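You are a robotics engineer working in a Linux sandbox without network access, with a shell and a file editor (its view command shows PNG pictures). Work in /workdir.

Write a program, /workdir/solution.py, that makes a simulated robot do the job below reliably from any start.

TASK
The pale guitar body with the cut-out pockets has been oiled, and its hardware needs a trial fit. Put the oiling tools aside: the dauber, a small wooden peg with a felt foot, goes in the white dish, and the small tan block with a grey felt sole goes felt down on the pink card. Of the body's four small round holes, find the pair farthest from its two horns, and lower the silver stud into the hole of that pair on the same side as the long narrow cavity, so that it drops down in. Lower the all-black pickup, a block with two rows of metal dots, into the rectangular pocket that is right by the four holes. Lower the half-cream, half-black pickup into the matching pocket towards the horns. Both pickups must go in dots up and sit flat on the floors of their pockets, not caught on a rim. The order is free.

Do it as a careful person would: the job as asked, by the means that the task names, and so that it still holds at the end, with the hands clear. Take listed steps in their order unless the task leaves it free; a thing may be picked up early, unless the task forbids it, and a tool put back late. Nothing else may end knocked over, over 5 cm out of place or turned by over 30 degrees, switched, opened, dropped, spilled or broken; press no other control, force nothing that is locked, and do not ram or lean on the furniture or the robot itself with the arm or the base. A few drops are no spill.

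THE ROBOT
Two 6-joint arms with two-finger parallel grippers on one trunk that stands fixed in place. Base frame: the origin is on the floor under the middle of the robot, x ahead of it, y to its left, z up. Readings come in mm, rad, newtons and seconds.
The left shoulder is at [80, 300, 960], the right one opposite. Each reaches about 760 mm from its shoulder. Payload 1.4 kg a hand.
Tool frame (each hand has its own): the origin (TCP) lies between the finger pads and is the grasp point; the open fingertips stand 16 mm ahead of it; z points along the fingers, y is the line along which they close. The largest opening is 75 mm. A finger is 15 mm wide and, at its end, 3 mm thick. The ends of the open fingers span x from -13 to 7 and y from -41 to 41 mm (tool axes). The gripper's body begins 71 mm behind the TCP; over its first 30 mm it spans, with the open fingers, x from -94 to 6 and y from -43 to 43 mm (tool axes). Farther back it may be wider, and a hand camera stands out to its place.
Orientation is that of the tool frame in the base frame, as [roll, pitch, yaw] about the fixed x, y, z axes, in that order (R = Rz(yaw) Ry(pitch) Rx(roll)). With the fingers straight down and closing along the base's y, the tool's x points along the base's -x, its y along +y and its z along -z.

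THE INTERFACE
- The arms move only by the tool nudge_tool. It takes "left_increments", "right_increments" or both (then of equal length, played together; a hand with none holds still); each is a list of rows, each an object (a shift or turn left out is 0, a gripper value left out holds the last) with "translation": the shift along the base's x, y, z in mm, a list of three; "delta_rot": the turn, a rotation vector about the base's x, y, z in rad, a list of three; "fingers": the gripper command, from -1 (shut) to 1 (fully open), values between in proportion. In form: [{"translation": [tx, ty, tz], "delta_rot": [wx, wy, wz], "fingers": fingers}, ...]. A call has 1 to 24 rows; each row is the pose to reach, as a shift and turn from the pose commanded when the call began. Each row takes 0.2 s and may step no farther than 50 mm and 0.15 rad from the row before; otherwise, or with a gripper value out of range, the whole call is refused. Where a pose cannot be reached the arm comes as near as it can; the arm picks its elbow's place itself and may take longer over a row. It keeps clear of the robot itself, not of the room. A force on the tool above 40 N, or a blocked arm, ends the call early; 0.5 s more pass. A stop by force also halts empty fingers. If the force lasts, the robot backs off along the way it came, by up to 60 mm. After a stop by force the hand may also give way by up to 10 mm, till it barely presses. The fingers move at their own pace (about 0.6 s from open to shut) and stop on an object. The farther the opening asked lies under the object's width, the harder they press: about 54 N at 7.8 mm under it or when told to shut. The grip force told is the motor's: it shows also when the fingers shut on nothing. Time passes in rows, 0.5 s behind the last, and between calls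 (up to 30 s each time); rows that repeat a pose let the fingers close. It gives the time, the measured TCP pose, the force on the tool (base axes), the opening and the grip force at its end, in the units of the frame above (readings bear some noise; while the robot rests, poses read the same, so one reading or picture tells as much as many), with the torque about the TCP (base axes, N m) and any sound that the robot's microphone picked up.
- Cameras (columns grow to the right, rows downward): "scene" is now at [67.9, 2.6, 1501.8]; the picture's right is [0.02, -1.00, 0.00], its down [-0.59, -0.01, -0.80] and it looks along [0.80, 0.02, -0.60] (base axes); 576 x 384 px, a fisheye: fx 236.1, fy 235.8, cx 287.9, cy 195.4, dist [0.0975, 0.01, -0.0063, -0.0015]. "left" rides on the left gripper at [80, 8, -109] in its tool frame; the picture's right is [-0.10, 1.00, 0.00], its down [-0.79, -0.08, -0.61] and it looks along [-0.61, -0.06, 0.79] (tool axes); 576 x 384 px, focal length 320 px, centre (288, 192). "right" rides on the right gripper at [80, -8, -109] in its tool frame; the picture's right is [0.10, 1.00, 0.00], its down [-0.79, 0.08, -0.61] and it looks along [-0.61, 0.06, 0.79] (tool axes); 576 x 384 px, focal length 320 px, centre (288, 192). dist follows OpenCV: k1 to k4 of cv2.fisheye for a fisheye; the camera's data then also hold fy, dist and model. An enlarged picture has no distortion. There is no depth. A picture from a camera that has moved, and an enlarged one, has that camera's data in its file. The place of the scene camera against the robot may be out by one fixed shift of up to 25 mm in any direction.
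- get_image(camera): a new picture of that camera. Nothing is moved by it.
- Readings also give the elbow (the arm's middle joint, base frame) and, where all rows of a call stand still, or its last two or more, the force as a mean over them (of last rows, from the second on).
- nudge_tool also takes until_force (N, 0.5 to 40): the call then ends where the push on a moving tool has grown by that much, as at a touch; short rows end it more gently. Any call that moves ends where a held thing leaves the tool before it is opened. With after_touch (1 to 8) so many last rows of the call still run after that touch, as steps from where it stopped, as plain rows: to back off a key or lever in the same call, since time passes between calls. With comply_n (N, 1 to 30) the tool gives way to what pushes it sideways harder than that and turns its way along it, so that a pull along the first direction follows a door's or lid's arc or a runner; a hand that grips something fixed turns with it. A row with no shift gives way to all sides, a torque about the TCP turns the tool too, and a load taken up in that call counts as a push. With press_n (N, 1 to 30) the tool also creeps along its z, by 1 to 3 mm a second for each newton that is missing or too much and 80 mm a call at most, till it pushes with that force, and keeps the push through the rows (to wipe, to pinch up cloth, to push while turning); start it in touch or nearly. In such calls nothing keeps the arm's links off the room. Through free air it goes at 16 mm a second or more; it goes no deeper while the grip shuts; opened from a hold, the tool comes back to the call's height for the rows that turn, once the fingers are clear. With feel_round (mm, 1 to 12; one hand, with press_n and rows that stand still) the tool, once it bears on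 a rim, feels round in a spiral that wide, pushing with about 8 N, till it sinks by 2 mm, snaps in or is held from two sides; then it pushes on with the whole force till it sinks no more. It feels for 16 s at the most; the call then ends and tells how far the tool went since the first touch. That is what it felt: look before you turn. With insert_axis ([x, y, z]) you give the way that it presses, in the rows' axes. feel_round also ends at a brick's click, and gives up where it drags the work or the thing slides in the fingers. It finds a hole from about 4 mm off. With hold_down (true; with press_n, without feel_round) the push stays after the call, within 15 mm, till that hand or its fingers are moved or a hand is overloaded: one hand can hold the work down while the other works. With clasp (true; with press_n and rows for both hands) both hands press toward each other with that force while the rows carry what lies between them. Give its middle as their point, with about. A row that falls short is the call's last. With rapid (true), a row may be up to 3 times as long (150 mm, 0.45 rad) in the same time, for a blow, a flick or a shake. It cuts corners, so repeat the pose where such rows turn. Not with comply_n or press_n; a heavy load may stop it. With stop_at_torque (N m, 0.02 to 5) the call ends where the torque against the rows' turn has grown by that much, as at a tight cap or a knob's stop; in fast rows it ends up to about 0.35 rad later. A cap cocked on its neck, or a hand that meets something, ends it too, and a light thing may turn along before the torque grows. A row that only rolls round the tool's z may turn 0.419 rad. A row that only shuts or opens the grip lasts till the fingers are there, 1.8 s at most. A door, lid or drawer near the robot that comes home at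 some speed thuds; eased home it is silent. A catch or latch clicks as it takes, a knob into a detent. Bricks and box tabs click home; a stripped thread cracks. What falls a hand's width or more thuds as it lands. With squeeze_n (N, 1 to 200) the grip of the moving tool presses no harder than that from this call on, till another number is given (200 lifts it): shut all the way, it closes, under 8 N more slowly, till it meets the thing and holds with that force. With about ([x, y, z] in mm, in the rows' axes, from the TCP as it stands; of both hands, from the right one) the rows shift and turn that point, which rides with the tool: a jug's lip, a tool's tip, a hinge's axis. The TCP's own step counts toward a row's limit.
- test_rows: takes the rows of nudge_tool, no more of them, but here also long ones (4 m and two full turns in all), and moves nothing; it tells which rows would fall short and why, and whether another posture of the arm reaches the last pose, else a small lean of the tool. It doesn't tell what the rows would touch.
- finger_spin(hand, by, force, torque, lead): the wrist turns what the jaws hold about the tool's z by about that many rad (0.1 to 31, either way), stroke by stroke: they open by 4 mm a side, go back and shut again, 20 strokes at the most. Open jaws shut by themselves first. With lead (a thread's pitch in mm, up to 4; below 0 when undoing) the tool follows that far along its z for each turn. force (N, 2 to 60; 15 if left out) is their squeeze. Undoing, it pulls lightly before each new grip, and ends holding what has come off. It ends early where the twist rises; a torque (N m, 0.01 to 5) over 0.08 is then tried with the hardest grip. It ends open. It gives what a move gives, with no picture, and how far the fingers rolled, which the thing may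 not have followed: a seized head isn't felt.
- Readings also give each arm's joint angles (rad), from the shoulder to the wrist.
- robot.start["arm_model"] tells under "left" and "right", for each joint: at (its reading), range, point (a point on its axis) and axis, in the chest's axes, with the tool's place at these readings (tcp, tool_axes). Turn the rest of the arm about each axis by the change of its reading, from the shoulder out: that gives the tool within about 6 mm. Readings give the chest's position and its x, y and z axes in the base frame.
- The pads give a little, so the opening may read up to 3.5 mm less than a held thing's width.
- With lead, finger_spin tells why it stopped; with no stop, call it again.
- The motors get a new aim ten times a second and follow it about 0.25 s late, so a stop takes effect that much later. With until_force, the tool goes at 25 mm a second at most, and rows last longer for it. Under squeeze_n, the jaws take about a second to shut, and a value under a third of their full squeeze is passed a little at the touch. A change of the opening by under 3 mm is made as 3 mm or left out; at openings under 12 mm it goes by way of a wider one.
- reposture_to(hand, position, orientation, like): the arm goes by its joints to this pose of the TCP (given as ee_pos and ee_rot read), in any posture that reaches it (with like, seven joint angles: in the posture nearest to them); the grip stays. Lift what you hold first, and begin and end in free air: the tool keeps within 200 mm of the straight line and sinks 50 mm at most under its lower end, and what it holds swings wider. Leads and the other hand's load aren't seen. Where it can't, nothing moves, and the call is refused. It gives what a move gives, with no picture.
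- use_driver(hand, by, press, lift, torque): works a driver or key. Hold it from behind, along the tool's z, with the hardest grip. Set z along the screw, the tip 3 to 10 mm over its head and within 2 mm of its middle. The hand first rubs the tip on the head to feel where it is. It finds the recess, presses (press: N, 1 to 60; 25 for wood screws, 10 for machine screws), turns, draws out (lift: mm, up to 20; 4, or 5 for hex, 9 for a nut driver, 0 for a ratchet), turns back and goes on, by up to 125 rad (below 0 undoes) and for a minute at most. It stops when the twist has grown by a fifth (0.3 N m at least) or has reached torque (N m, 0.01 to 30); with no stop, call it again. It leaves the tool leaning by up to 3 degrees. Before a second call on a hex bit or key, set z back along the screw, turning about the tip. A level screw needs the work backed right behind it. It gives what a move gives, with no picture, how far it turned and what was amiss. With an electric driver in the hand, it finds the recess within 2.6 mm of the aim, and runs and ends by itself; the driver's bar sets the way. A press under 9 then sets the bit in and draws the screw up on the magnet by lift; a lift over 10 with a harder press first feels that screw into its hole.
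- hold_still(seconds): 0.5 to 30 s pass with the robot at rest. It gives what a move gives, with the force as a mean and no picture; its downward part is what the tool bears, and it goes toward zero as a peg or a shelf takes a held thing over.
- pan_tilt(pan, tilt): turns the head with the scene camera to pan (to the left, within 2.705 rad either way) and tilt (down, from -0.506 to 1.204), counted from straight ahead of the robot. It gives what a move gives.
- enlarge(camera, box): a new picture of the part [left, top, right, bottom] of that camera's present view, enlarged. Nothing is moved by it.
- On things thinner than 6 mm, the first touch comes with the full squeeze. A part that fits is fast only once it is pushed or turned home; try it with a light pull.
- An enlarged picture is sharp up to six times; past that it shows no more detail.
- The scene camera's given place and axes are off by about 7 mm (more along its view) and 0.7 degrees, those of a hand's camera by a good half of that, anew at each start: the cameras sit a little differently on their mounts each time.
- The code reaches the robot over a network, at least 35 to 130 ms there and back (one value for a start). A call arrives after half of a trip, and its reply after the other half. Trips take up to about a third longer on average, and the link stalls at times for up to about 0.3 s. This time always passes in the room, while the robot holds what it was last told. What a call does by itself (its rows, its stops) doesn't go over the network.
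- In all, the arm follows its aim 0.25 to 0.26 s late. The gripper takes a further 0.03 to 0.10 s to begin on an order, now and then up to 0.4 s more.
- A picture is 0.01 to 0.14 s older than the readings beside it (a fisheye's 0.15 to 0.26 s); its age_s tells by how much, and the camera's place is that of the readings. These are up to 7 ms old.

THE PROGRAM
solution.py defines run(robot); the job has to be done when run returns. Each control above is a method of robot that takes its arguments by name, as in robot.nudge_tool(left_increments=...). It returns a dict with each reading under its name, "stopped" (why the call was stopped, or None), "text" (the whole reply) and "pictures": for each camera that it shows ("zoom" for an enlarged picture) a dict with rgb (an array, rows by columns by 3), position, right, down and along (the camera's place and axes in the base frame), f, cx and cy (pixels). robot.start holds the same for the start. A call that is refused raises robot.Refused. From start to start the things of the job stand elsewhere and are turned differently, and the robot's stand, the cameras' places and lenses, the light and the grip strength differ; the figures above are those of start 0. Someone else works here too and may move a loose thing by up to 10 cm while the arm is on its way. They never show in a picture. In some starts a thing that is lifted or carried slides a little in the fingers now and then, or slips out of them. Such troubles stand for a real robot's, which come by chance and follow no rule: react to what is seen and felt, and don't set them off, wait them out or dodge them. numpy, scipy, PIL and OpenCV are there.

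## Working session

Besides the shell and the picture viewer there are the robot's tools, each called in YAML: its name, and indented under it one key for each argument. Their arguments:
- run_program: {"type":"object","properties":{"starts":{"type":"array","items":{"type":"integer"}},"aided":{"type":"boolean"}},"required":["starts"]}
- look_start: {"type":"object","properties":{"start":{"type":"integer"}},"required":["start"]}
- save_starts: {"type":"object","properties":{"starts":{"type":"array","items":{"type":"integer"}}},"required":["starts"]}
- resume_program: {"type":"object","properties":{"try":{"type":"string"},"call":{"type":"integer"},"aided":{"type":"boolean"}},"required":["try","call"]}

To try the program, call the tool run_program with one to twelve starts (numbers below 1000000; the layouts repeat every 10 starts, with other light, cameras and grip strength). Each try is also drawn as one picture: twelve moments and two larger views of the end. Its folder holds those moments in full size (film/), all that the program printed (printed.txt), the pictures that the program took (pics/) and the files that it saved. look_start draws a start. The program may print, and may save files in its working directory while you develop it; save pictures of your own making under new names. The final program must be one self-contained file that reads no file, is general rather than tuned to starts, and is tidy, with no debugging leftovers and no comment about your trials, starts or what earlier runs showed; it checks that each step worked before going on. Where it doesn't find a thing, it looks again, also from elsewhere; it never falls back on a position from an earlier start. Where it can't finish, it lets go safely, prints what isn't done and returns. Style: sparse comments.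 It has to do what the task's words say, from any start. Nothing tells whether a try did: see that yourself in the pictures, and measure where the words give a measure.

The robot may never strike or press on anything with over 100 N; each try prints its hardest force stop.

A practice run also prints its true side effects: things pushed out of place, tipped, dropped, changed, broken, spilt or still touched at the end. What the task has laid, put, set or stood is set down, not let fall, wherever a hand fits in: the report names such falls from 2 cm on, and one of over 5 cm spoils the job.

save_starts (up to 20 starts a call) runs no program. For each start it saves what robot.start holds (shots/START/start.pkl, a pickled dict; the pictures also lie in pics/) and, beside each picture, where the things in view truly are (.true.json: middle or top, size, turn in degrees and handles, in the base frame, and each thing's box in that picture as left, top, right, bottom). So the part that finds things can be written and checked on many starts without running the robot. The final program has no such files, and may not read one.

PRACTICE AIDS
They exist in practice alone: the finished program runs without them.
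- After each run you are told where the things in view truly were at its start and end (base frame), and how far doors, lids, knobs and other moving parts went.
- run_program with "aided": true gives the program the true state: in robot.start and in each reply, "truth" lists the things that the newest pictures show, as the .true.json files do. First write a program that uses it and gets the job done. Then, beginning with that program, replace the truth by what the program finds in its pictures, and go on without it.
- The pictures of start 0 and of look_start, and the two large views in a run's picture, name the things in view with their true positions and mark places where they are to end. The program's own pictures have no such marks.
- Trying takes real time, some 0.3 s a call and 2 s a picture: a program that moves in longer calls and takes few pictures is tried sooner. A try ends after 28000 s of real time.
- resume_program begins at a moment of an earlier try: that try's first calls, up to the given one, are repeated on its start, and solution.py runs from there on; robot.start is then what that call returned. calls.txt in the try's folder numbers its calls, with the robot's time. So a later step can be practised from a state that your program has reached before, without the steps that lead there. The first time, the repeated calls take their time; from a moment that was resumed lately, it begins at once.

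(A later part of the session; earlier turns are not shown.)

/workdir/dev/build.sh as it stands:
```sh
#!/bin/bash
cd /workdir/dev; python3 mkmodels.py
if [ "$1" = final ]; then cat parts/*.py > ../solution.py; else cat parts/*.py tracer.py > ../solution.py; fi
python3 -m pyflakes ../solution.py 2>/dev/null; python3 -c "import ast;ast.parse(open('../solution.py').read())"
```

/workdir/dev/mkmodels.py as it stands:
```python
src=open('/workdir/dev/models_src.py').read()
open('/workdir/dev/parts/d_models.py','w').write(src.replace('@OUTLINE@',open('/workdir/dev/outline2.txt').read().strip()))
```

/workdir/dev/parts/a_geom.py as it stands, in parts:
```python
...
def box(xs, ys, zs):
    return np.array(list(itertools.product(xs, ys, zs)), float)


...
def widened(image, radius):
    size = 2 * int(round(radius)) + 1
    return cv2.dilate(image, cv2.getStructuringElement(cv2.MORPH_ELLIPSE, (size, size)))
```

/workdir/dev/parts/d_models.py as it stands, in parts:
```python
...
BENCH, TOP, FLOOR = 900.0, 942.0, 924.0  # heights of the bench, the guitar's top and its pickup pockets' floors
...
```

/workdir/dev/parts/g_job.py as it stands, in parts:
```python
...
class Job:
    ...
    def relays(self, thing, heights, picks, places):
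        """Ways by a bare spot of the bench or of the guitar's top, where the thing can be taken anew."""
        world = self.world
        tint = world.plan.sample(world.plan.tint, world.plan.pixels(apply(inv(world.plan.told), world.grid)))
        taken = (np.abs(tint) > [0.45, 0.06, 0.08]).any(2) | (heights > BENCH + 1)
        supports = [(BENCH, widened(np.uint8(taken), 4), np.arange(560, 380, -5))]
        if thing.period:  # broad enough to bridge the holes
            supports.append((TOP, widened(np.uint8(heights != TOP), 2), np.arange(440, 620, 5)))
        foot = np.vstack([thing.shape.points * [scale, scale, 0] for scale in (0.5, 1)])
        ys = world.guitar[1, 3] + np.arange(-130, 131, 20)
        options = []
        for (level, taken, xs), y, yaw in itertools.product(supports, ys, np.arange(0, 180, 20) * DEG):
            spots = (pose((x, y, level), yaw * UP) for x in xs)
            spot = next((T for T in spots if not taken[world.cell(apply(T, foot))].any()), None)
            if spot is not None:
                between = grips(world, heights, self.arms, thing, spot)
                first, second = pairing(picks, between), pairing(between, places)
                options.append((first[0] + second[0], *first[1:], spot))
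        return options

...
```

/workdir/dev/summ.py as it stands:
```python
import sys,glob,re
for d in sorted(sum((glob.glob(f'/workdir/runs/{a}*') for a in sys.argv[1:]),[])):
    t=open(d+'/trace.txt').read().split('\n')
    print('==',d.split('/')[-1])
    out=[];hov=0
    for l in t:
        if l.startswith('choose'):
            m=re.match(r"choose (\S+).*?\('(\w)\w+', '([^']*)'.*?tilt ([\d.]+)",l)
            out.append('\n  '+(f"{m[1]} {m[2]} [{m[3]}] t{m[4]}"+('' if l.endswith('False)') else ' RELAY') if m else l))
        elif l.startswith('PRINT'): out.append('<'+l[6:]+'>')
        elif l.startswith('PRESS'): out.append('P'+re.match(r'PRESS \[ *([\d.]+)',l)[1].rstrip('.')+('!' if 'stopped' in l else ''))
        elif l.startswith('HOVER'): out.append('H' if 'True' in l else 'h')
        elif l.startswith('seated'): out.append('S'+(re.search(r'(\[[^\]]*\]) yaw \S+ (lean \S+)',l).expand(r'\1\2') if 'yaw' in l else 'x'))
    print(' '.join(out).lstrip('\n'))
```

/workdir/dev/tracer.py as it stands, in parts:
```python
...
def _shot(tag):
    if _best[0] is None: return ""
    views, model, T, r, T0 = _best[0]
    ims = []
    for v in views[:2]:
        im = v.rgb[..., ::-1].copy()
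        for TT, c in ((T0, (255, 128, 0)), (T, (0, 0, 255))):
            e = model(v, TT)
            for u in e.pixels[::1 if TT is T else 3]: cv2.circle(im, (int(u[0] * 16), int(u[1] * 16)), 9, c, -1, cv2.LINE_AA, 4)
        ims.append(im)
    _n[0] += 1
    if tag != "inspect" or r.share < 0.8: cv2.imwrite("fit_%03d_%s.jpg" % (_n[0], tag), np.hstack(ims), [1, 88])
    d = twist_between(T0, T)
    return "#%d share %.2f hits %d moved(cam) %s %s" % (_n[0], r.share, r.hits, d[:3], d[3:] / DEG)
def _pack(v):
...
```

```bash
cd /workdir/dev; python3 - <<'E'
p='parts/g_job.py';s=open(p).read()
s=s.replace("widened(np.uint8(heights != TOP), 2)","widened(np.uint8(heights != TOP), 4)")
s=s.replace("        foot = np.vstack([thing.shape.points * [scale, scale, 0] for scale in (0.5, 1)])\n",
"        foot = box(np.linspace(-1, 1, 9), np.linspace(-1, 1, 5), [0]) * thing.shape.points.max(0)\n")
s=s.replace("np.arange(-130, 131, 20)","np.arange(-130, 171, 20)")
open(p,'w').write(s)
E
(python3 t17.py 1 039_start40 039_start41 039_start43 039_start44 > /tmp/a.txt &  python3 t17.py 2 039_start46 039_start47 039_start48 038_start45 > /tmp/b.txt; wait); cat /tmp/a.txt /tmp/b.txt | awk 'NR%2==1'
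```

```text
40 [564. 268.] yaw 112: l34[0.5 0.3]t38 ->[-107  151    0]@20 r34[0.3 0.3]t50
40 [680. 254.] yaw  76: l66[0.7 0.7]t48 ->[-38  70   0]@40 r34[0.3 0.3]t50
40 [514. 318.] yaw  97: l66[0.5 0.6]t30 ->[-92 171   0]@40 r34[0.2 0.3]t50
40 [591. 228.] yaw  73: l66[0.5 0.6]t30 ->[-92 171   0]@40 r34[0.2 0.3]t50
41 [496. 247.] yaw 135: l34[0.2 0.3]t30 ->[-111  151    0]@20 r34[0.1 0.1]t40
41 [632. 314.] yaw  97: l66[0.6 0.6]t40 ->[-37  70   0]@40 r34[0.0 0.2]t38
41 [552. 226.] yaw 112: l34[0.5 0.3]t38 ->[-111  151    0]@20 r34[0.1 0.1]t40
43 [598. 405.] yaw   6: l34[0.4 0.6]t55
43 [601. 333.] yaw 136: l34[0.7 0.6]t55
44 [592. 261.] yaw   5: l34[0.0 0.2]t32 ->[-109  152    0]@20 r34[0.5 0.5]t55
44 [664. 386.] yaw  85: FAIL picks 0
44 [639. 380.] yaw  51: l34[0.6 0.5]t52 ->[-45  91   0]@20 r34[0.4 0.5]t55
46 [684. 231.] yaw  71: l66[0.7 0.7]t48 ->[-44  91   0]@40 r34[0.1 0.1]t43
46 [526. 246.] yaw 131: l34[0.2 0.1]t32 ->[-103  152    0]@0 r34[0.3 0.2]t45
46 [627. 241.] yaw  27: l34[0.2 0.3]t40 ->[-92 172   0]@20 r34[0.1 0.1]t43
47 [609. 244.] yaw  13: l34[0.7 0.9]t55
47 [551. 338.] yaw 140: l34[0.9 0.9]t55
47 [584. 225.] yaw  19: l34[0.1 0.3]t32 ->[-109  153    0]@20 r34[0.2 0.2]t45
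47 [612. 302.] yaw  73: l66[0.6 0.6]t35 ->[-45 111   0]@40 r34[0.1 0.2]t45
48 [552. 345.] yaw 155: l34[0.3 0.3]t48
48 [608. 331.] yaw 125: l34[0.6 0.3]t48
45 [469. 316.] yaw  37: l34[0.1 0.3]t30 ->[-110  151    0]@20 r34[0.1 0.1]t40
45 [597. 268.] yaw  35: l34[0.2 0.3]t40 ->[-110  151    0]@20 r34[0.1 0.1]t40
45 [479. 212.] yaw 150: l34[0.0 0.3]t30 ->[-110  151    0]@20 r34[0.1 0.1]t40
45 [571. 282.] yaw 169: l34[0.0 0.3]t30 ->[-110  151    0]@20 r34[0.1 0.1]t40
```

```bash
cd /workdir; dev/build.sh
```

```text
(no output)
```

run_program:
  starts: [44,48,51,52,55,56,57,60]

```text
start 44: the program ran to its end; ended at 548 s after 434 calls; force stops 0; side effects: none; picture: runs/040_start44/film.png
truly, at the start (base frame, mm): lower tailpiece hole top [572.0, 78.0, 916.0], turned -15.0 degrees; felt oil dauber middle [614.0, -113.0, 943.0], turned -90.0 degrees; felt waxing block middle [580.0, 190.0, 958.0], turned -90.0 degrees; build card middle [502.0, 415.0, 901.0], turned 172.0 degrees; black pickup middle [593.0, 260.0, 910.0], turned 95.0 degrees; bridge pickup pocket top [613.0, -5.0, 924.0], turned -90.0 degrees; cream striped pickup middle [510.0, -220.0, 910.0], turned -90.0 degrees; neck pickup pocket top [614.0, -103.0, 924.0], turned -90.0 degrees; hardware drawer middle [650.0, -360.0, 740.0], slid to 0.0 (shut 0.0, open 360.0); tool drawer middle [650.0, 420.0, 740.0], slid to 0.0 (shut 0.0, open 360.0); guitar body middle [619.0, -6.0, 921.0], turned -90.0 degrees; drilled stud holder middle [755.0, -350.0, 911.0], turned -108.0 degrees; clamp drawer middle [650.0, 30.0, 740.0], slid to 0.0 (shut 0.0, open 360.0)
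truly, at the end (base frame, mm): bridge stud middle [572.0, 78.0, 934.0], turned -65.0 degrees; lower tailpiece hole top [572.0, 78.0, 916.0], turned -15.0 degrees; felt oil dauber middle [603.0, -399.0, 936.0], turned -118.0 degrees; white oil dish middle [599.0, -400.0, 918.0], turned 128.0 degrees; felt waxing block middle [502.0, 414.0, 918.0], turned -8.0 degrees; build card middle [502.0, 415.0, 901.0], turned 172.0 degrees; black pickup middle [616.0, -6.0, 934.0], turned 91.0 degrees; bridge pickup pocket top [613.0, -5.0, 924.0], turned -90.0 degrees; cream striped pickup middle [616.0, -104.0, 934.0], turned -89.0 degrees; neck pickup pocket top [614.0, -103.0, 924.0], turned -90.0 degrees
truly, parts that move: hardware drawer slides from 0 (shut) to 360 (open) mm: 0 at the start, 0 to 0 on the way, 0 at the end; tool drawer slides from 0 (shut) to 360 (open) mm: 0 at the start, 0 to 0 on the way, 0 at the end; clamp drawer slides from 0 (shut) to 360 (open) mm: 0 at the start, 0 to 0 on the way, 0 at the end; maple board middle fret slides from 0 (shut) to 2 (open) mm: 0 at the start, 0 to 0 on the way, 0 at the end; bench scale tare button slides from 0 (shut) to 2 (open) mm: -0 at the start, -0 to -0 on the way, -0 at the end
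Everything is in place.

start 48: the program ran to its end; ended at 559 s after 541 calls; force stops 0; side effects: none; picture: runs/040_start48/film.png
truly, at the start (base frame, mm): lower tailpiece hole top [522.0, 78.0, 916.0], turned -15.0 degrees; felt oil dauber middle [564.0, -113.0, 943.0], turned -90.0 degrees; white oil dish middle [584.0, -450.0, 918.0], turned 3.0 degrees; felt waxing block middle [530.0, 190.0, 958.0], turned -90.0 degrees; build card middle [447.0, 302.0, 901.0], turned 76.0 degrees; black pickup middle [559.0, 351.0, 910.0], turned 31.0 degrees; bridge pickup pocket top [563.0, -5.0, 924.0], turned -90.0 degrees; cream striped pickup middle [460.0, -220.0, 910.0], turned -90.0 degrees; neck pickup pocket top [564.0, -103.0, 924.0], turned -90.0 degrees; hardware drawer middle [600.0, -360.0, 740.0], slid to 0.0 (shut 0.0, open 360.0); tool drawer middle [600.0, 420.0, 740.0], slid to 0.0 (shut 0.0, open 360.0); guitar body middle [569.0, -6.0, 921.0], turned -90.0 degrees; drilled stud holder middle [705.0, -350.0, 911.0], turned -108.0 degrees; clamp drawer middle [600.0, 30.0, 740.0], slid to 0.0 (shut 0.0, open 360.0)
truly, at the end (base frame, mm): bridge stud middle [522.0, 78.0, 934.0], turned -61.0 degrees; lower tailpiece hole top [522.0, 78.0, 916.0], turned -15.0 degrees; felt oil dauber middle [587.0, -450.0, 936.0], turned -123.0 degrees; white oil dish middle [584.0, -450.0, 918.0], turned 3.0 degrees; felt waxing block middle [448.0, 302.0, 918.0], turned -104.0 degrees; build card middle [448.0, 302.0, 901.0], turned 76.0 degrees; black pickup middle [562.0, -8.0, 934.0], turned 93.0 degrees; bridge pickup pocket top [563.0, -5.0, 924.0], turned -90.0 degrees; cream striped pickup middle [567.0, -105.0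, 934.0], turned -88.0 degrees; neck pickup pocket top [564.0, -103.0, 924.0], turned -90.0 degrees; wooden mallet middle [712.0, 555.0, 930.0], turned 88.0 degrees
truly, parts that move: hardware drawer slides from 0 (shut) to 360 (open) mm: 0 at the start, 0 to 0 on the way, 0 at the end; tool drawer slides from 0 (shut) to 360 (open) mm: 0 at the start, 0 to 0 on the way, 0 at the end; clamp drawer slides from 0 (shut) to 360 (open) mm: 0 at the start, 0 to 0 on the way, 0 at the end; maple board middle fret slides from 0 (shut) to 2 (open) mm: 0 at the start, 0 to 0 on the way, 0 at the end; rosewood board middle fret slides from 0 (shut) to 2 (open) mm: 0 at the start, 0 to 0 on the way, 0 at the end; bench scale tare button slides from 0 (shut) to 2 (open) mm: -0 at the start, -0 to -0 on the way, -0 at the end
the black pickup does not go into its pocket
Everything is in place.

start 51: the program ran to its end; ended at 410 s after 349 calls; force stops 0; side effects: none; picture: runs/040_start51/film.png
truly, at the start (base frame, mm): bridge stud middle [550.0, -250.0, 918.0], turned -90.0 degrees; lower tailpiece hole top [522.0, 28.0, 916.0], turned -15.0 degrees; felt oil dauber middle [564.0, -163.0, 943.0], turned -90.0 degrees; felt waxing block middle [530.0, 140.0, 958.0], turned -90.0 degrees; build card middle [460.0, 447.0, 901.0], turned 138.0 degrees; black pickup middle [567.0, 328.0, 910.0], turned -121.0 degrees; bridge pickup pocket top [563.0, -55.0, 924.0], turned -90.0 degrees; cream striped pickup middle [460.0, -270.0, 910.0], turned -90.0 degrees; neck pickup pocket top [564.0, -153.0, 924.0], turned -90.0 degrees; tool drawer middle [600.0, 370.0, 740.0], slid to 0.0 (shut 0.0, open 360.0); hardware drawer middle [600.0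, -410.0, 740.0], slid to 0.0 (shut 0.0, open 360.0); guitar body middle [569.0, -56.0, 921.0], turned -90.0 degrees; drilled stud holder middle [705.0, -400.0, 911.0], turned -108.0 degrees; clamp drawer middle [600.0, -20.0, 740.0], slid to 0.0 (shut 0.0, open 360.0)
truly, at the end (base frame, mm): bridge stud middle [522.0, 28.0, 934.0], turned -62.0 degrees; lower tailpiece hole top [522.0, 28.0, 916.0], turned -15.0 degrees; felt oil dauber middle [503.0, -420.0, 936.0], turned -119.0 degrees; white oil dish middle [501.0, -419.0, 918.0], turned 48.0 degrees; felt waxing block middle [461.0, 446.0, 918.0], turned -42.0 degrees; build card middle [460.0, 447.0, 901.0], turned 138.0 degrees; black pickup middle [565.0, -57.0, 934.0], turned -89.0 degrees; bridge pickup pocket top [563.0, -55.0, 924.0], turned -90.0 degrees; cream striped pickup middle [567.0, -154.0, 934.0], turned -89.0 degrees; neck pickup pocket top [564.0, -153.0, 924.0], turned -90.0 degrees
truly, parts that move: tool drawer slides from 0 (shut) to 360 (open) mm: 0 at the start, 0 to 0 on the way, 0 at the end; hardware drawer slides from 0 (shut) to 360 (open) mm: 0 at the start, 0 to 0 on the way, 0 at the end; clamp drawer slides from 0 (shut) to 360 (open) mm: 0 at the start, 0 to 0 on the way, 0 at the end; maple board middle fret slides from 0 (shut) to 2 (open) mm: 0 at the start, 0 to 0 on the way, 0 at the end; rosewood board middle fret slides from 0 (shut) to 2 (open) mm: 0 at the start, 0 to 0 on the way, 0 at the end; bench scale tare button slides from 0 (shut) to 2 (open) mm: -0 at the start, -0 to -0 on the way, -0 at the end
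Everything is in place.

start 52: the program ran to its end; ended at 373 s after 319 calls; force stops 0; side effects: none; picture: runs/040_start52/film.png
truly, at the start (base frame, mm): lower tailpiece hole top [522.0, 28.0, 916.0], turned -15.0 degrees; felt oil dauber middle [564.0, -163.0, 943.0], turned -90.0 degrees; felt waxing block middle [530.0, 140.0, 958.0], turned -90.0 degrees; build card middle [542.0, 436.0, 901.0], turned -59.0 degrees; black pickup middle [474.0, 311.0, 910.0], turned -49.0 degrees; bridge pickup pocket top [563.0, -55.0, 924.0], turned -90.0 degrees; cream striped pickup middle [460.0, -270.0, 910.0], turned -90.0 degrees; neck pickup pocket top [564.0, -153.0, 924.0], turned -90.0 degrees; tool drawer middle [600.0, 370.0, 740.0], slid to 0.0 (shut 0.0, open 360.0); hardware drawer middle [600.0, -410.0, 740.0], slid to 0.0 (shut 0.0, open 360.0); guitar body middle [569.0, -56.0, 921.0], turned -90.0 degrees; drilled stud holder middle [705.0, -400.0, 911.0], turned -108.0 degrees; clamp drawer middle [600.0, -20.0, 740.0], slid to 0.0 (shut 0.0, open 360.0)
truly, at the end (base frame, mm): bridge stud middle [522.0, 28.0, 934.0], turned -61.0 degrees; lower tailpiece hole top [522.0, 28.0, 916.0], turned -15.0 degrees; felt oil dauber middle [540.0, -421.0, 936.0], turned -119.0 degrees; white oil dish middle [538.0, -420.0, 918.0], turned -34.0 degrees; felt waxing block middle [542.0, 435.0, 918.0], turned -59.0 degrees; build card middle [542.0, 436.0, 901.0], turned -59.0 degrees; black pickup middle [564.0, -55.0, 934.0], turned -88.0 degrees; bridge pickup pocket top [563.0, -55.0, 924.0], turned -90.0 degrees; cream striped pickup middle [568.0, -153.0, 934.0], turned -89.0 degrees; neck pickup pocket top [564.0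, -153.0, 924.0], turned -90.0 degrees; wooden mallet middle [712.0, 505.0, 930.0], turned 88.0 degrees
truly, parts that move: tool drawer slides from 0 (shut) to 360 (open) mm: 0 at the start, 0 to 0 on the way, 0 at the end; hardware drawer slides from 0 (shut) to 360 (open) mm: 0 at the start, 0 to 0 on the way, 0 at the end; clamp drawer slides from 0 (shut) to 360 (open) mm: 0 at the start, 0 to 0 on the way, 0 at the end; maple board middle fret slides from 0 (shut) to 2 (open) mm: 0 at the start, 0 to 0 on the way, 0 at the end; rosewood board middle fret slides from 0 (shut) to 2 (open) mm: 0 at the start, 0 to 0 on the way, 0 at the end; bench scale tare button slides from 0 (shut) to 2 (open) mm: -0 at the start, -0 to -0 on the way, -0 at the end
Everything is in place.

start 55: the program ran to its end; ended at 567 s after 504 calls; force stops 0; side effects: none; picture: runs/040_start55/film.png
truly, at the start (base frame, mm): lower tailpiece hole top [522.0, 28.0, 916.0], turned -15.0 degrees; felt oil dauber middle [564.0, -163.0, 943.0], turned -90.0 degrees; white oil dish middle [591.0, -431.0, 918.0], turned -80.0 degrees; felt waxing block middle [530.0, 140.0, 958.0], turned -90.0 degrees; build card middle [439.0, 428.0, 901.0], turned 177.0 degrees; black pickup middle [468.0, 315.0, 910.0], turned 127.0 degrees; bridge pickup pocket top [563.0, -55.0, 924.0], turned -90.0 degrees; cream striped pickup middle [460.0, -270.0, 910.0], turned -90.0 degrees; neck pickup pocket top [564.0, -153.0, 924.0], turned -90.0 degrees; tool drawer middle [600.0, 370.0, 740.0], slid to 0.0 (shut 0.0, open 360.0); hardware drawer middle [600.0, -410.0, 740.0], slid to 0.0 (shut 0.0, open 360.0); guitar body middle [569.0, -56.0, 921.0], turned -90.0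 degrees; drilled stud holder middle [705.0, -400.0, 911.0], turned -108.0 degrees; clamp drawer middle [600.0, -20.0, 740.0], slid to 0.0 (shut 0.0, open 360.0)
truly, at the end (base frame, mm): bridge stud middle [522.0, 28.0, 934.0], turned -66.0 degrees; lower tailpiece hole top [522.0, 28.0, 916.0], turned -15.0 degrees; felt oil dauber middle [583.0, -429.0, 936.0], turned -115.0 degrees; white oil dish middle [591.0, -431.0, 918.0], turned -79.0 degrees; felt waxing block middle [439.0, 428.0, 918.0], turned -3.0 degrees; build card middle [440.0, 428.0, 901.0], turned 177.0 degrees; black pickup middle [565.0, -56.0, 934.0], turned 91.0 degrees; bridge pickup pocket top [563.0, -55.0, 924.0], turned -90.0 degrees; cream striped pickup middle [566.0, -155.0, 934.0], turned -89.0 degrees; neck pickup pocket top [564.0, -153.0, 924.0], turned -90.0 degrees
truly, parts that move: tool drawer slides from 0 (shut) to 360 (open) mm: 0 at the start, 0 to 0 on the way, 0 at the end; hardware drawer slides from 0 (shut) to 360 (open) mm: 0 at the start, 0 to 0 on the way, 0 at the end; clamp drawer slides from 0 (shut) to 360 (open) mm: 0 at the start, 0 to 0 on the way, 0 at the end; maple board middle fret slides from 0 (shut) to 2 (open) mm: 0 at the start, 0 to 0 on the way, 0 at the end; bench scale tare button slides from 0 (shut) to 2 (open) mm: -0 at the start, -0 to -0 on the way, -0 at the end
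the felt block is not where it was
the right arm was stopped: stopped in row 4 (right hand): the held thing left the tool; the commanded pose is now the measured one
the cream and black pickup slipped out of the fingers
Everything is in place.

start 56: the program ran to its end; ended at 666 s after 591 calls; force stops 0; side effects: none; picture: runs/040_start56/film.png
truly, at the start (base frame, mm): lower tailpiece hole top [572.0, -22.0, 916.0], turned -15.0 degrees; felt oil dauber middle [614.0, -213.0, 943.0], turned -90.0 degrees; felt waxing block middle [580.0, 90.0, 958.0], turned -90.0 degrees; build card middle [633.0, 349.0, 901.0], turned 88.0 degrees; black pickup middle [686.0, 230.0, 910.0], turned -19.0 degrees; bridge pickup pocket top [613.0, -105.0, 924.0], turned -90.0 degrees; neck pickup pocket top [614.0, -203.0, 924.0], turned -90.0 degrees; tool drawer middle [650.0, 320.0, 740.0], slid to 0.0 (shut 0.0, open 360.0); hardware drawer middle [650.0, -460.0, 740.0], slid to 0.0 (shut 0.0, open 360.0); guitar body middle [619.0, -106.0, 921.0], turned -90.0 degrees; clamp drawer middle [650.0, -70.0, 740.0], slid to 0.0 (shut 0.0, open 360.0); drilled stud holder middle [755.0, -450.0, 911.0], turned -108.0 degrees; wooden mallet middle [762.0, 455.0, 930.0], turned 88.0 degrees
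truly, at the end (base frame, mm): bridge stud middle [572.0, -22.0, 934.0], turned -61.0 degrees; lower tailpiece hole top [572.0, -22.0, 916.0], turned -15.0 degrees; felt oil dauber middle [638.0, -381.0, 936.0], turned -106.0 degrees; white oil dish middle [636.0, -383.0, 918.0], turned -77.0 degrees; felt waxing block middle [636.0, 349.0, 918.0], turned -90.0 degrees; build card middle [636.0, 349.0, 901.0], turned 88.0 degrees; black pickup middle [618.0, -107.0, 934.0], turned -88.0 degrees; bridge pickup pocket top [613.0, -105.0, 924.0], turned -90.0 degrees; cream striped pickup middle [616.0, -205.0, 934.0], turned -89.0 degrees; neck pickup pocket top [614.0, -203.0, 924.0], turned -90.0 degrees
truly, parts that move: tool drawer slides from 0 (shut) to 360 (open) mm: 0 at the start, 0 to 0 on the way, 0 at the end; hardware drawer slides from 0 (shut) to 360 (open) mm: 0 at the start, 0 to 0 on the way, 0 at the end; clamp drawer slides from 0 (shut) to 360 (open) mm: 0 at the start, 0 to 0 on the way, 0 at the end; maple board middle fret slides from 0 (shut) to 2 (open) mm: 0 at the start, 0 to 0 on the way, 0 at the end; rosewood board middle fret slides from 0 (shut) to 2 (open) mm: 0 at the start, 0 to 0 on the way, 0 at the end; bench scale tare button slides from 0 (shut) to 2 (open) mm: -0 at the start, -0 to -0 on the way, -0 at the end
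the felt block does not go down
the felt block does not go down
the felt block does not go down
the felt block does not go down
no arm can bring the black pickup to its place
no arm can bring the black pickup to its place
no arm can bring the black pickup to its place
no arm can bring the black pickup to its place
no arm can bring the black pickup to its place
no arm can bring the black pickup to its place
Not in place: black pickup

start 57: the program ran to its end; ended at 435 s after 380 calls; force stops 0; side effects: none; picture: runs/040_start57/film.png
truly, at the start (base frame, mm): bridge stud middle [550.0, -250.0, 918.0], turned -90.0 degrees; lower tailpiece hole top [522.0, 28.0, 916.0], turned -15.0 degrees; felt oil dauber middle [564.0, -163.0, 943.0], turned -90.0 degrees; felt waxing block middle [530.0, 140.0, 958.0], turned -90.0 degrees; build card middle [482.0, 449.0, 901.0], turned 67.0 degrees; black pickup middle [612.0, 243.0, 910.0], turned 103.0 degrees; bridge pickup pocket top [563.0, -55.0, 924.0], turned -90.0 degrees; cream striped pickup middle [460.0, -270.0, 910.0], turned -90.0 degrees; neck pickup pocket top [564.0, -153.0, 924.0], turned -90.0 degrees; tool drawer middle [600.0, 370.0, 740.0], slid to 0.0 (shut 0.0, open 360.0); hardware drawer middle [600.0, -410.0, 740.0], slid to 0.0 (shut 0.0, open 360.0); guitar body middle [569.0, -56.0, 921.0], turned -90.0 degrees; drilled stud holder middle [705.0, -400.0, 911.0], turned -108.0 degrees; clamp drawer middle [600.0, -20.0, 740.0], slid to 0.0 (shut 0.0, open 360.0)
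truly, at the end (base frame, mm): bridge stud middle [522.0, 28.0, 934.0], turned -59.0 degrees; lower tailpiece hole top [522.0, 28.0, 916.0], turned -15.0 degrees; felt oil dauber middle [500.0, -395.0, 936.0], turned -117.0 degrees; white oil dish middle [497.0, -395.0, 918.0], turned -118.0 degrees; felt waxing block middle [481.0, 447.0, 918.0], turned -113.0 degrees; build card middle [482.0, 449.0, 901.0], turned 67.0 degrees; black pickup middle [561.0, -54.0, 934.0], turned 91.0 degrees; bridge pickup pocket top [563.0, -55.0, 924.0], turned -90.0 degrees; cream striped pickup middle [568.0, -154.0, 934.0], turned -89.0 degrees; neck pickup pocket top [564.0, -153.0, 924.0], turned -90.0 degrees
truly, parts that move: tool drawer slides from 0 (shut) to 360 (open) mm: 0 at the start, 0 to 0 on the way, 0 at the end; hardware drawer slides from 0 (shut) to 360 (open) mm: 0 at the start, 0 to 0 on the way, 0 at the end; clamp drawer slides from 0 (shut) to 360 (open) mm: 0 at the start, 0 to 0 on the way, 0 at the end; maple board middle fret slides from 0 (shut) to 2 (open) mm: 0 at the start, 0 to 0 on the way, 0 at the end; bench scale tare button slides from 0 (shut) to 2 (open) mm: -0 at the start, -0 to -0 on the way, -0 at the end
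Everything is in place.

start 60: the program ran to its end; ended at 407 s after 355 calls; force stops 0; side effects: none; picture: runs/040_start60/film.png
truly, at the start (base frame, mm): lower tailpiece hole top [572.0, 28.0, 916.0], turned -15.0 degrees; felt oil dauber middle [614.0, -163.0, 943.0], turned -90.0 degrees; white oil dish middle [670.0, -356.0, 918.0], turned 178.0 degrees; felt waxing block middle [580.0, 140.0, 958.0], turned -90.0 degrees; build card middle [491.0, 444.0, 901.0], turned -108.0 degrees; black pickup middle [562.0, 267.0, 910.0], turned 22.0 degrees; bridge pickup pocket top [613.0, -55.0, 924.0], turned -90.0 degrees; cream striped pickup middle [510.0, -270.0, 910.0], turned -90.0 degrees; neck pickup pocket top [614.0, -153.0, 924.0], turned -90.0 degrees; tool drawer middle [650.0, 370.0, 740.0], slid to 0.0 (shut 0.0, open 360.0); hardware drawer middle [650.0, -410.0, 740.0], slid to 0.0 (shut 0.0, open 360.0); drilled stud holder middle [755.0, -400.0, 911.0], turned -108.0 degrees; guitar body middle [619.0, -56.0, 921.0], turned -90.0 degrees; clamp drawer middle [650.0, -20.0, 740.0], slid to 0.0 (shut 0.0, open 360.0)
truly, at the end (base frame, mm): bridge stud middle [572.0, 28.0, 934.0], turned -63.0 degrees; lower tailpiece hole top [572.0, 28.0, 916.0], turned -15.0 degrees; felt oil dauber middle [672.0, -355.0, 936.0], turned -108.0 degrees; white oil dish middle [670.0, -356.0, 918.0], turned 178.0 degrees; felt waxing block middle [494.0, 443.0, 918.0], turned -109.0 degrees; build card middle [492.0, 444.0, 901.0], turned -108.0 degrees; black pickup middle [615.0, -57.0, 934.0], turned 91.0 degrees; bridge pickup pocket top [613.0, -55.0, 924.0], turned -90.0 degrees; cream striped pickup middle [616.0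, -158.0, 934.0], turned -89.0 degrees; neck pickup pocket top [614.0, -153.0, 924.0], turned -90.0 degrees
truly, parts that move: tool drawer slides from 0 (shut) to 360 (open) mm: 0 at the start, 0 to 0 on the way, 0 at the end; hardware drawer slides from 0 (shut) to 360 (open) mm: 0 at the start, 0 to 0 on the way, 0 at the end; clamp drawer slides from 0 (shut) to 360 (open) mm: 0 at the start, 0 to 0 on the way, 0 at the end; rosewood board middle fret slides from 0 (shut) to 2 (open) mm: 0 at the start, 0 to 0 on the way, 0 at the end; bench scale tare button slides from 0 (shut) to 2 (open) mm: -0 at the start, -0 to -0 on the way, -0 at the end
Everything is in place.
```

```bash
cd /workdir; python3 dev/summ.py 040_start56 040_start48 040_start55| cut -c1-250; grep -B22 -m1 "set_down the felt" runs/040_start56/trace.txt | sed -E 's/moved\(cam\) //' | cut -c1-190; grep -E "seated black|inspect black" runs/040_start56/trace.txt | tail -22 | sed -E 's/moved\(cam\) \[[^]]*\] \[[^]]*\]//' | uniq -f 5 | head -12
```

```text
== 040_start48
  dauber r [0.0 0.0] t35.0 
  felt l [0.0 0.0] t30.0 
  cream r [0.0 0.1] t35.0 H S[ -4.5 -98.  -16.6]lean 0.7 
  black l [0.6 0.3] t45.0 h h h h h h <the black pickup does not go into its pocket> 
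  black l [0.9 0.6] t45.0 H S[ -6.4  -0.9 -17.4]lean 0.5 
  stud r [0.1 0.1] t45.0 H P8 P11 
  stud l [0.0 0.0] t30.0 P10 P12 P12 S[-46.5  84.8 -25.2]lean 0.4 <Everything is in place.>
== 040_start55
  dauber r [0.0 0.0] t35.0 
  felt l [0.0 0.6] t32.5 <the felt block is not where it was> 
  felt l [0.4 0.9] t37.5 
  cream r [0.0 0.0] t30.0 <the right arm was stopped: stopped in row 4 (right hand): the held thing left the tool; the commanded pose is now the measured one> <the cream and black pickup slipped out of the fingers> 
  cream r [0.3 0.3] t30.0 H S[ -5.4 -97.9 -16.4]lean 0.7 
  black l [0.1 0.3] t30.0 RELAY 
  black r [0.1 0.1] t40.0 H S[ -4.3   0.1 -17.7]lean 1.0 
  stud r [0.1 0.1] t40.0 H P8 h P8 P11 
  stud l [0.1 0.0] t40.0 P10 P12 P12 P13 P13 P14 S[-46.3  84.9 -24.3]lean 0.7 
  stud l [0.7 0.0] t37.5 P10 P12 S[-46.9  84.5 -25.2]lean 0.4 <Everything is in place.>
== 040_start56
  dauber r [0.1 0.1] t40.0 
  felt l [0.1 0.1] t40.0 <the felt block does not go down> <the felt block does not go down> <the felt block does not go down> <the felt block does not go down> 
  felt l [0.4 0.4] t40.0 
  cream r [0.0 0.0] t35.0 H S[ -5.4 -98.2 -16.6]lean 0.6 
  black l [0.7 0.7] t47.5 RELAY 
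  black r [0.1 0.1] t42.5 H S[ -6.5  -0.9 -14.9]lean 1.0 
  choose black pickup no arm can bring the black pickup to its place <no arm can bring the black pickup to its place> 
  choose black pickup no arm can bring the black pickup to its place <no arm can bring the black pickup to its place> 
  choose black pickup no arm can bring the black pickup to its place <no arm can bring the black pickup to its place> 
  choose black pickup no arm can bring the black pickup to its place <no arm can bring the black pickup to its place> 
  choose black pickup no arm can bring the black pickup to its place <no arm can bring the black pickup to its place> 
  choose black pickup no arm can bring the black pickup to its place <no arm can bring the black pickup to its place> 
  stud r [0.1 0.1] t42.5 H P8 H P8 P11 
  stud r [0.1 0.0] t42.5 P10 P12 P12 P13 P13 S[-46.3  85.1 -24.2]lean 0.3 
  stud r [0.7 0.0] t40.0 P10 S[-47.5  84.5 -24.9]lean 0.4 <Not in place: black pickup>
    send l 4 t 105.6 miss [-0.3  0.8  1.3] gap 75.0 F [1.3, -0.8, 2.1] room 0.54 [-44.9 197.6  32.7] head -0.9 tilt 40.0 roll -0.2  
  thing felt block #32 share 0.83 hits 349 [-0.1 -0.4 -0.2] [ 0.2  0.9 -0.2] [-37.5 196.8  -0. ] yaw 90.2 lean 0.0 True 
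    send l 4 t 107.2 miss [-0.3 -2.6 -0.7] gap 75.0 F [-6.6, 3.5, -2.9] room 0.53 [-42.8 196.9  27.8] head -0.3 tilt 39.9 roll -0.3  
    send l 2 t 108.8 miss [ 1.5 -0.8  1.1] gap 59.1 F [1.7, -0.1, 0.9] room 0.53 [-41.2 196.1  28.8] head 0.0 tilt 40.4 roll -0.2  
take ok
    send l 4 t 110.4 miss [-2.1  1.5 -1.9] gap 59.1 F [-12.3, 6.2, -5.5] room 0.36 [-43.3 197.6  59.9] head 0.0 tilt 40.1 roll -0.1  
    send l 13 t 113.8 miss [1.7 4.2 0.1] gap 58.9 F [-8.8, -1.0, -2.9] room 0.34 [ 10.2 458.1  61.9] head -2.3 tilt 39.6 roll -0.4  
    send l 4 t 115.2 miss [-1.  -3.1 -4.3] gap 58.9 F [0.0, 1.4, -0.9] room 0.66 [  6.9 456.5   1.5] head -2.4 tilt 39.4 roll -0.4  
  held #33 share 0.53 hits 168 [-0.3 -0.9 -1.4] [ 0.4  0.1 -0.3] [ 10.3 456.1 -26.9] yaw 88.2 lean 1.0 pad in thing [-0.  -1.7 24. ] 
  guitar True #34 share 1.00 hits 26 [ 0.3 -3.3  0. ] [0.1 0.  0.1] tool [  7.7 455.9   3.8] head -2.4 tilt 39.4 roll -0.5
LOOK felt b along -9.05 across -1.54 over 15.43 rot [-0.5  0.9  0.2] elev 25 slide [ 1.4 -0.  -0.4  0.1  0.4 -0.3]
  thing pink card #35 share 1.00 hits 203 [-1.   3.3 -0.2] [ 0.2 -0.1  0.5] [ 21.8 453.  -42. ] yaw 87.4 lean 0.0 True 
    send l 4 t 117.5 miss [-1.2  0.   3.3] gap 58.9 F [-6.2, 0.1, -1.2] room 0.66 [ 14.8 453.5  -1. ] head -2.7 tilt 40.5 roll -0.2  
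    send l 4 t 118.9 miss [ 1.1 -0.4 -0.2] gap 58.9 F [-10.4, -0.9, -1.7] room 0.65 [ 18.4 452.9  -5. ] head -2.7 tilt 40.6 roll 0.1  
    send l 4 t 120.2 miss [1.9 1.5 7. ] gap 58.9 F [-1.2, -0.6, 3.0] room 0.66 [ 20.  452.4  -6.2] head -2.5 tilt 41.1 roll 0.1  
    send l 4 t 121.6 miss [3.1 0.5 6.8] gap 58.9 F [-3.8, -1.6, 3.8] room 0.66 [ 21.1 453.1  -6.4] head -2.6 tilt 41.3 roll 0.2  
    send l 4 t 123.0 miss [ 3.1 -0.4  6.6] gap 58.9 F [2.7, -0.6, 5.8] room 0.67 [ 21.  453.4  -6.7] head -2.5 tilt 41.5 roll 0.2  
    send l 4 t 124.4 miss [3.1 0.5 6.2] gap 58.9 F [2.8, -0.4, 7.8] room 0.67 [ 21.1 453.1  -7.1] head -2.8 tilt 41.5 roll 0.1  
    send l 4 t 125.7 miss [3.2 0.  5.9] gap 58.9 F [-1.1, -0.7, 8.0] room 0.67 [ 21.1 453.2  -7.3] head -2.7 tilt 41.4 roll 0.0  
    send l 4 t 127.1 miss [3.  0.2 5.5] gap 58.9 F [-4.5, -1.2, 6.7] room 0.66 [ 20.9 453.4  -7.7] head -2.5 tilt 41.3 roll 0.0  
    send l 4 t 128.5 miss [3.  0.2 5.2] gap 58.9 F [-2.1, 0.4, 9.4] room 0.67 [ 20.9 453.4  -8.1] head -2.6 tilt 41.4 roll 0.1  
    send l 4 t 129.8 miss [2.8 0.2 4.8] gap 58.9 F [-4.1, -1.5, 7.9] room 0.67 [ 20.7 453.4  -8.4] head -2.7 tilt 41.3 roll 0.1  
set_down the felt block does not go down
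inspect black pickup #6 share 0.22 hits 64  [ -8.1  -2.  -18. ] yaw 1.4 lean 0.0
inspect black pickup #7 share 0.84 hits 229  [ 71.1 336.1 -42. ] yaw 70.5 lean 0.0
inspect black pickup #25 share 0.82 hits 224  [ 70.8 335.9 -42. ] yaw 70.5 lean 0.0
inspect black pickup #40 share 0.82 hits 225  [ 70.7 335.9 -42. ] yaw 70.5 lean 0.0
inspect black pickup #55 share 0.82 hits 224  [ 70.8 336.  -42. ] yaw 70.5 lean 0.0
inspect black pickup #81 share 0.81 hits 222  [ 70.7 336.  -42. ] yaw 70.5 lean 0.0
inspect black pickup #95 share 0.95 hits 312  [-41.4  90.1   0. ] yaw 38.9 lean 0.0
seated black pickup #116 share 0.98 hits 587  [ -6.5  -0.9 -14.9] yaw 0.7 lean 1.0
inspect black pickup #121 share 0.84 hits 255  [ -3.9   0.8 -14.9] yaw 1.0 lean 1.0
inspect black pickup #129 share 0.85 hits 259  [ -3.9   0.8 -14.9] yaw 0.9 lean 1.0
inspect black pickup #137 share 0.84 hits 254  [ -3.8   0.8 -14.9] yaw 1.0 lean 1.0
inspect black pickup #145 share 0.83 hits 250  [ -3.9   0.8 -14.9] yaw 0.9 lean 1.0
```

```bash
cd /workdir; awk '/choose black/{c++} c==1' runs/040_start48/trace.txt | grep -E "^LOOK|HOVER|send|insert" | sed -E 's/slide.*//; s/gap.*room/room/' | awk '/LOOK/{f=1} f' | cut -c1-120 | head -64
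```

```text
LOOK black  along -10.30 across 0.25 over 8.12 rot [ 1.3 -0.6 -0.1] elev 16 
    send l 4 t 211.6 miss [0.6 1.3 5.2] room 0.33 [-12.9   0.   30.5] head 0.4 tilt 43.9 roll -0.1  
LOOK black  along -2.30 across -1.29 over 9.01 rot [-0.2  1.3  0.3] elev 16 
    send l 4 t 214.0 miss [ 0.7  0.8 -3.8] room 0.40 [-10.4   1.7  23. ] head 0.2 tilt 44.6 roll 0.2  
LOOK black  along 0.68 across 0.73 over 0.96 rot [ 0.6 -2.4  0.1] elev 15 
    send l 4 t 216.5 miss [-1.  -0.5  3.1] room 0.33 [-11.3   0.8  26.7] head -0.1 tilt 43.0 roll -0.6  
LOOK black  along -0.55 across -0.85 over 7.29 rot [-0.6 -1.8 -0.9] elev 16 
    send l 4 t 219.2 miss [ 0.1 -0.9  1. ] room 0.23 [-10.1   0.3  25.6] head 0.4 tilt 41.8 roll -0.1  
LOOK black  along -0.35 across -0.30 over 2.46 rot [-0.1  3.5  0.2] elev 19 
    send l 4 t 221.4 miss [-0.6 -0.7 -3.4] room 0.37 [-9.9  3.  22.3] head 0.4 tilt 44.1 roll 0.4  
LOOK black  along 0.81 across 1.94 over -1.52 rot [0.3 1.2 0.2] elev 16 
    send l 4 t 224.1 miss [-0.2  0.7 -2. ] room 0.42 [-11.1   2.3  22.7] head 0.1 tilt 44.9 roll 0.0  
LOOK black  along 0.34 across 1.12 over 0.76 rot [ 0.4 -1.9 -0. ] elev 15 
    send l 4 t 226.7 miss [-0.2  1.3  2.2] room 0.36 [-12.4   0.3  26.3] head 0.1 tilt 43.8 roll -0.5  
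LOOK black  along -1.00 across -1.89 over 5.89 rot [-0.6 -1.  -0.9] elev 16 
    send l 4 t 229.2 miss [0.7 0.2 1.6] room 0.29 [-9.8  1.3 26.6] head 1.2 tilt 43.2 roll -0.2  
LOOK black  along 0.98 across 0.02 over 5.67 rot [-0.3 -1.2  0.7] elev 16 
    send l 4 t 231.9 miss [-0.3 -0.1  0.7] room 0.28 [-10.2   1.1  25.2] head 0.6 tilt 42.6 roll -0.1  
LOOK black  along -0.28 across 0.14 over 2.34 rot [-0.1  2.6  0.4] elev 18 
    send l 4 t 234.1 miss [ 0.2 -2.  -3.2] room 0.35 [-9.1  1.8 22.5] head 0.3 tilt 43.9 roll 0.3  
HOVER False 
LOOK black  along 2.65 across 1.30 over -1.21 rot [0.3 1.5 0.2] elev 17 
    send l 4 t 236.2 miss [-0.4  1.2 -1.3] room 0.42 [-12.1   2.6  23.5] head 0.1 tilt 45.0 roll 0.3  
LOOK black  along 0.27 across 1.05 over 1.81 rot [ 0.4 -1.  -0.5] elev 15 
    send l 4 t 238.8 miss [-0.1  0.1  5.1] room 0.39 [-12.2   1.   29.6] head 0.5 tilt 44.9 roll -0.6  
LOOK black  along -0.07 across -0.34 over 7.93 rot [-0.5  0.3  0.2] elev 15 
    send l 4 t 240.7 miss [ 1.9  0.6 -1.8] room 0.41 [-11.3  -0.1  24.7] head 0.4 tilt 45.0 roll -0.5  
LOOK black  along 1.08 across -0.74 over 2.54 rot [-0.3 -1.4  0.2] elev 15 
    send l 4 t 243.3 miss [-0.5 -1.3  1.8] room 0.35 [-12.1  -0.2  26.5] head 0.2 tilt 43.9 roll -0.1  
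LOOK black  along -0.13 across -2.17 over 5.87 rot [-0.3 -1.3 -0.8] elev 16 
    send l 4 t 245.9 miss [-0.4  0.2  0.7] room 0.30 [-12.    1.2  25.6] head 0.7 tilt 42.8 roll 0.0  
LOOK black  along -0.96 across -0.41 over 2.82 rot [0.1 2.4 0.5] elev 17 
    send l 4 t 248.1 miss [-0.9 -1.3 -3.8] room 0.39 [-11.5   2.4  22. ] head 0.6 tilt 44.4 roll 0.5  
LOOK black  along 0.95 across 2.23 over 0.27 rot [ 0.8 -3.2  0.3] elev 15 
    send l 4 t 250.5 miss [0.6 1.5 1.6] room 0.27 [-12.4   0.6  24.7] head 0.4 tilt 42.0 roll -0.3  
LOOK black  along -1.47 across -1.19 over 2.71 rot [-0.4  3.3  0.2] elev 18 
    send l 4 t 252.6 miss [-0.6 -0.6 -1.4] room 0.39 [-11.3   2.9  24.3] head 0.3 tilt 44.2 roll -0.1  
LOOK black  along 0.31 across 1.25 over 2.96 rot [-0.  -2.3 -0.9] elev 16 
    send l 4 t 255.4 miss [0.1 2.2 3.2] room 0.29 [-12.5   1.3  26.9] head 0.8 tilt 42.6 roll -0.2  
LOOK black  along -0.86 across 0.69 over 5.08 rot [-0.3  2.7  0.7] elev 18 
    send l 4 t 257.8 miss [-0.1 -1.6 -3.8] room 0.39 [-10.7   2.2  22.4] head 0.7 tilt 44.6 roll 0.2  
HOVER False 
LOOK black  along -1.23 across 0.42 over 0.75 rot [ 0.5 -2.8  0.1] elev 15 
    send l 4 t 260.4 miss [0.3 1.2 2. ] room 0.30 [-10.6   0.1  25.4] head 0.3 tilt 42.9 roll -0.3  
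LOOK black  along -1.94 across -1.89 over 2.98 rot [-0.6  3.  -1. ] elev 17 
    send l 4 t 262.8 miss [ 0.  -1.4 -2.8] room 0.37 [-8.2  2.4 23.3] head 1.0 tilt 44.8 roll 0.4  
LOOK black  along 0.94 across 1.92 over -3.32 rot [0.5 1.3 0.7] elev 17 
    send l 4 t 264.8 miss [ 0.4  0.3 -0.3] room 0.42 [-9.   1.9 26.6] head 0.1 tilt 46.0 roll 0.4  
LOOK black  along 0.49 across 0.69 over 1.96 rot [ 0.5 -1.2 -0.6] elev 15 
    send l 4 t 267.3 miss [0.6 1.8 4.7] room 0.38 [-10.    0.7  32. ] head 0.9 tilt 45.7 roll -0.5  
LOOK black  along -0.49 across -0.75 over 7.76 rot [-0.5  0.2  0.5] elev 16 
    send l 4 t 269.2 miss [ 0.9 -1.4  1.6] room 0.39 [-8.4 -0.2 30.6] head 0.7 tilt 46.0 roll -0.7  
LOOK black  along 0.96 across -1.81 over 5.41 rot [-0.6 -0.1  0.4] elev 15 
    send l 4 t 271.2 miss [-1.1  0.  -3.9] room 0.42 [-10.4   1.2  24.9] head 0.7 tilt 45.5 roll -0.2  
LOOK black  along -0.53 across -0.02 over 0.99 rot [ 0.2 -3.1  0.1] elev 15 
    send l 4 t 273.8 miss [-0.  -0.4  1.9] room 0.28 [-9.1  0.9 28. ] head 0.8 tilt 43.1 roll -0.4  
LOOK black  along 0.21 across -0.70 over 6.18 rot [-0.7 -2.5 -0.1] elev 17 
    send l 4 t 276.4 miss [-0.2  0.6  1.3] room 0.18 [-8.5  1.8 27.6] head 1.1 tilt 41.6 roll 0.0  
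LOOK black  along -1.42 across 1.14 over 1.77 rot [-0.1  4.4  0.8] elev 20 
    send l 4 t 278.6 miss [-0.7 -0.7 -2.6] room 0.36 [-8.4  3.3 25.6] head 0.7 tilt 44.6 roll 0.2  
LOOK black  along 0.37 across 1.95 over -0.61 rot [ 0.   1.5 -0.1] elev 17 
    send l 4 t 280.9 miss [-0.2 -0.4 -1.3] room 0.40 [-9.4  1.3 26.1] head 0.3 tilt 45.7 roll 0.1  
HOVER False 
LOOK black  along 1.86 across 0.20 over 2.26 rot [ 0.2 -2.2 -0.4] elev 15 
```

```bash
cd /workdir; ls; ls dev dev/parts; wc -l dev/parts/*.py; cat dev/build.sh
```

```text
dev
m.png
m0.png
m1.png
m2.png
pics
runs
shots
solution.py
start0
dev:
__pycache__
ba0.pkl
ba1.pkl
ba2.pkl
ba_guitar.py
ba_guitar2.py
build.sh
cams.pkl
ex.py
exp1.py
exp10.py
exp11.py
exp12.py
exp13.py
exp14.py
exp15.py
exp16.py
exp17.py
exp2.py
exp3.py
exp4.py
exp5.py
exp6.py
exp7.py
exp8.py
exp9.py
expc.py
eyes.pkl
finger_ba.py
fr1.py
fr2.py
fr3.py
fr4.pkl
fr4.py
fr5.py
fr6.py
kin0.py
last_solution.py
lib.py
mkmodels.py
models_src.py
mont.py
norm_guitar.py
outline.txt
outline2.txt
parts
parts_old_1
parts_old_2
parts_old_3
parts_old_4
plot.py
reg.py
show.py
summ.py
t1.py
t10.py
t11.py
t12.py
t13.py
t14.py
t15.py
t16.py
t17.py
t2.py
t3.py
t4.py
t5.py
t6.py
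t7.py
t8.py
t9.py
tracer.py
truth.pkl
vis0.py

dev/parts:
a_geom.py
c_vision.py
d_models.py
e_arm.py
f_world.py
g_job.py
  124 dev/parts/a_geom.py
  196 dev/parts/c_vision.py
  124 dev/parts/d_models.py
  255 dev/parts/e_arm.py
  311 dev/parts/f_world.py
  397 dev/parts/g_job.py
 1407 total
#!/bin/bash
cd /workdir/dev; python3 mkmodels.py
if [ "$1" = final ]; then cat parts/*.py > ../solution.py; else cat parts/*.py tracer.py > ../solution.py; fi
python3 -m pyflakes ../solution.py 2>/dev/null; python3 -c "import ast;ast.parse(open('../solution.py').read())"
```

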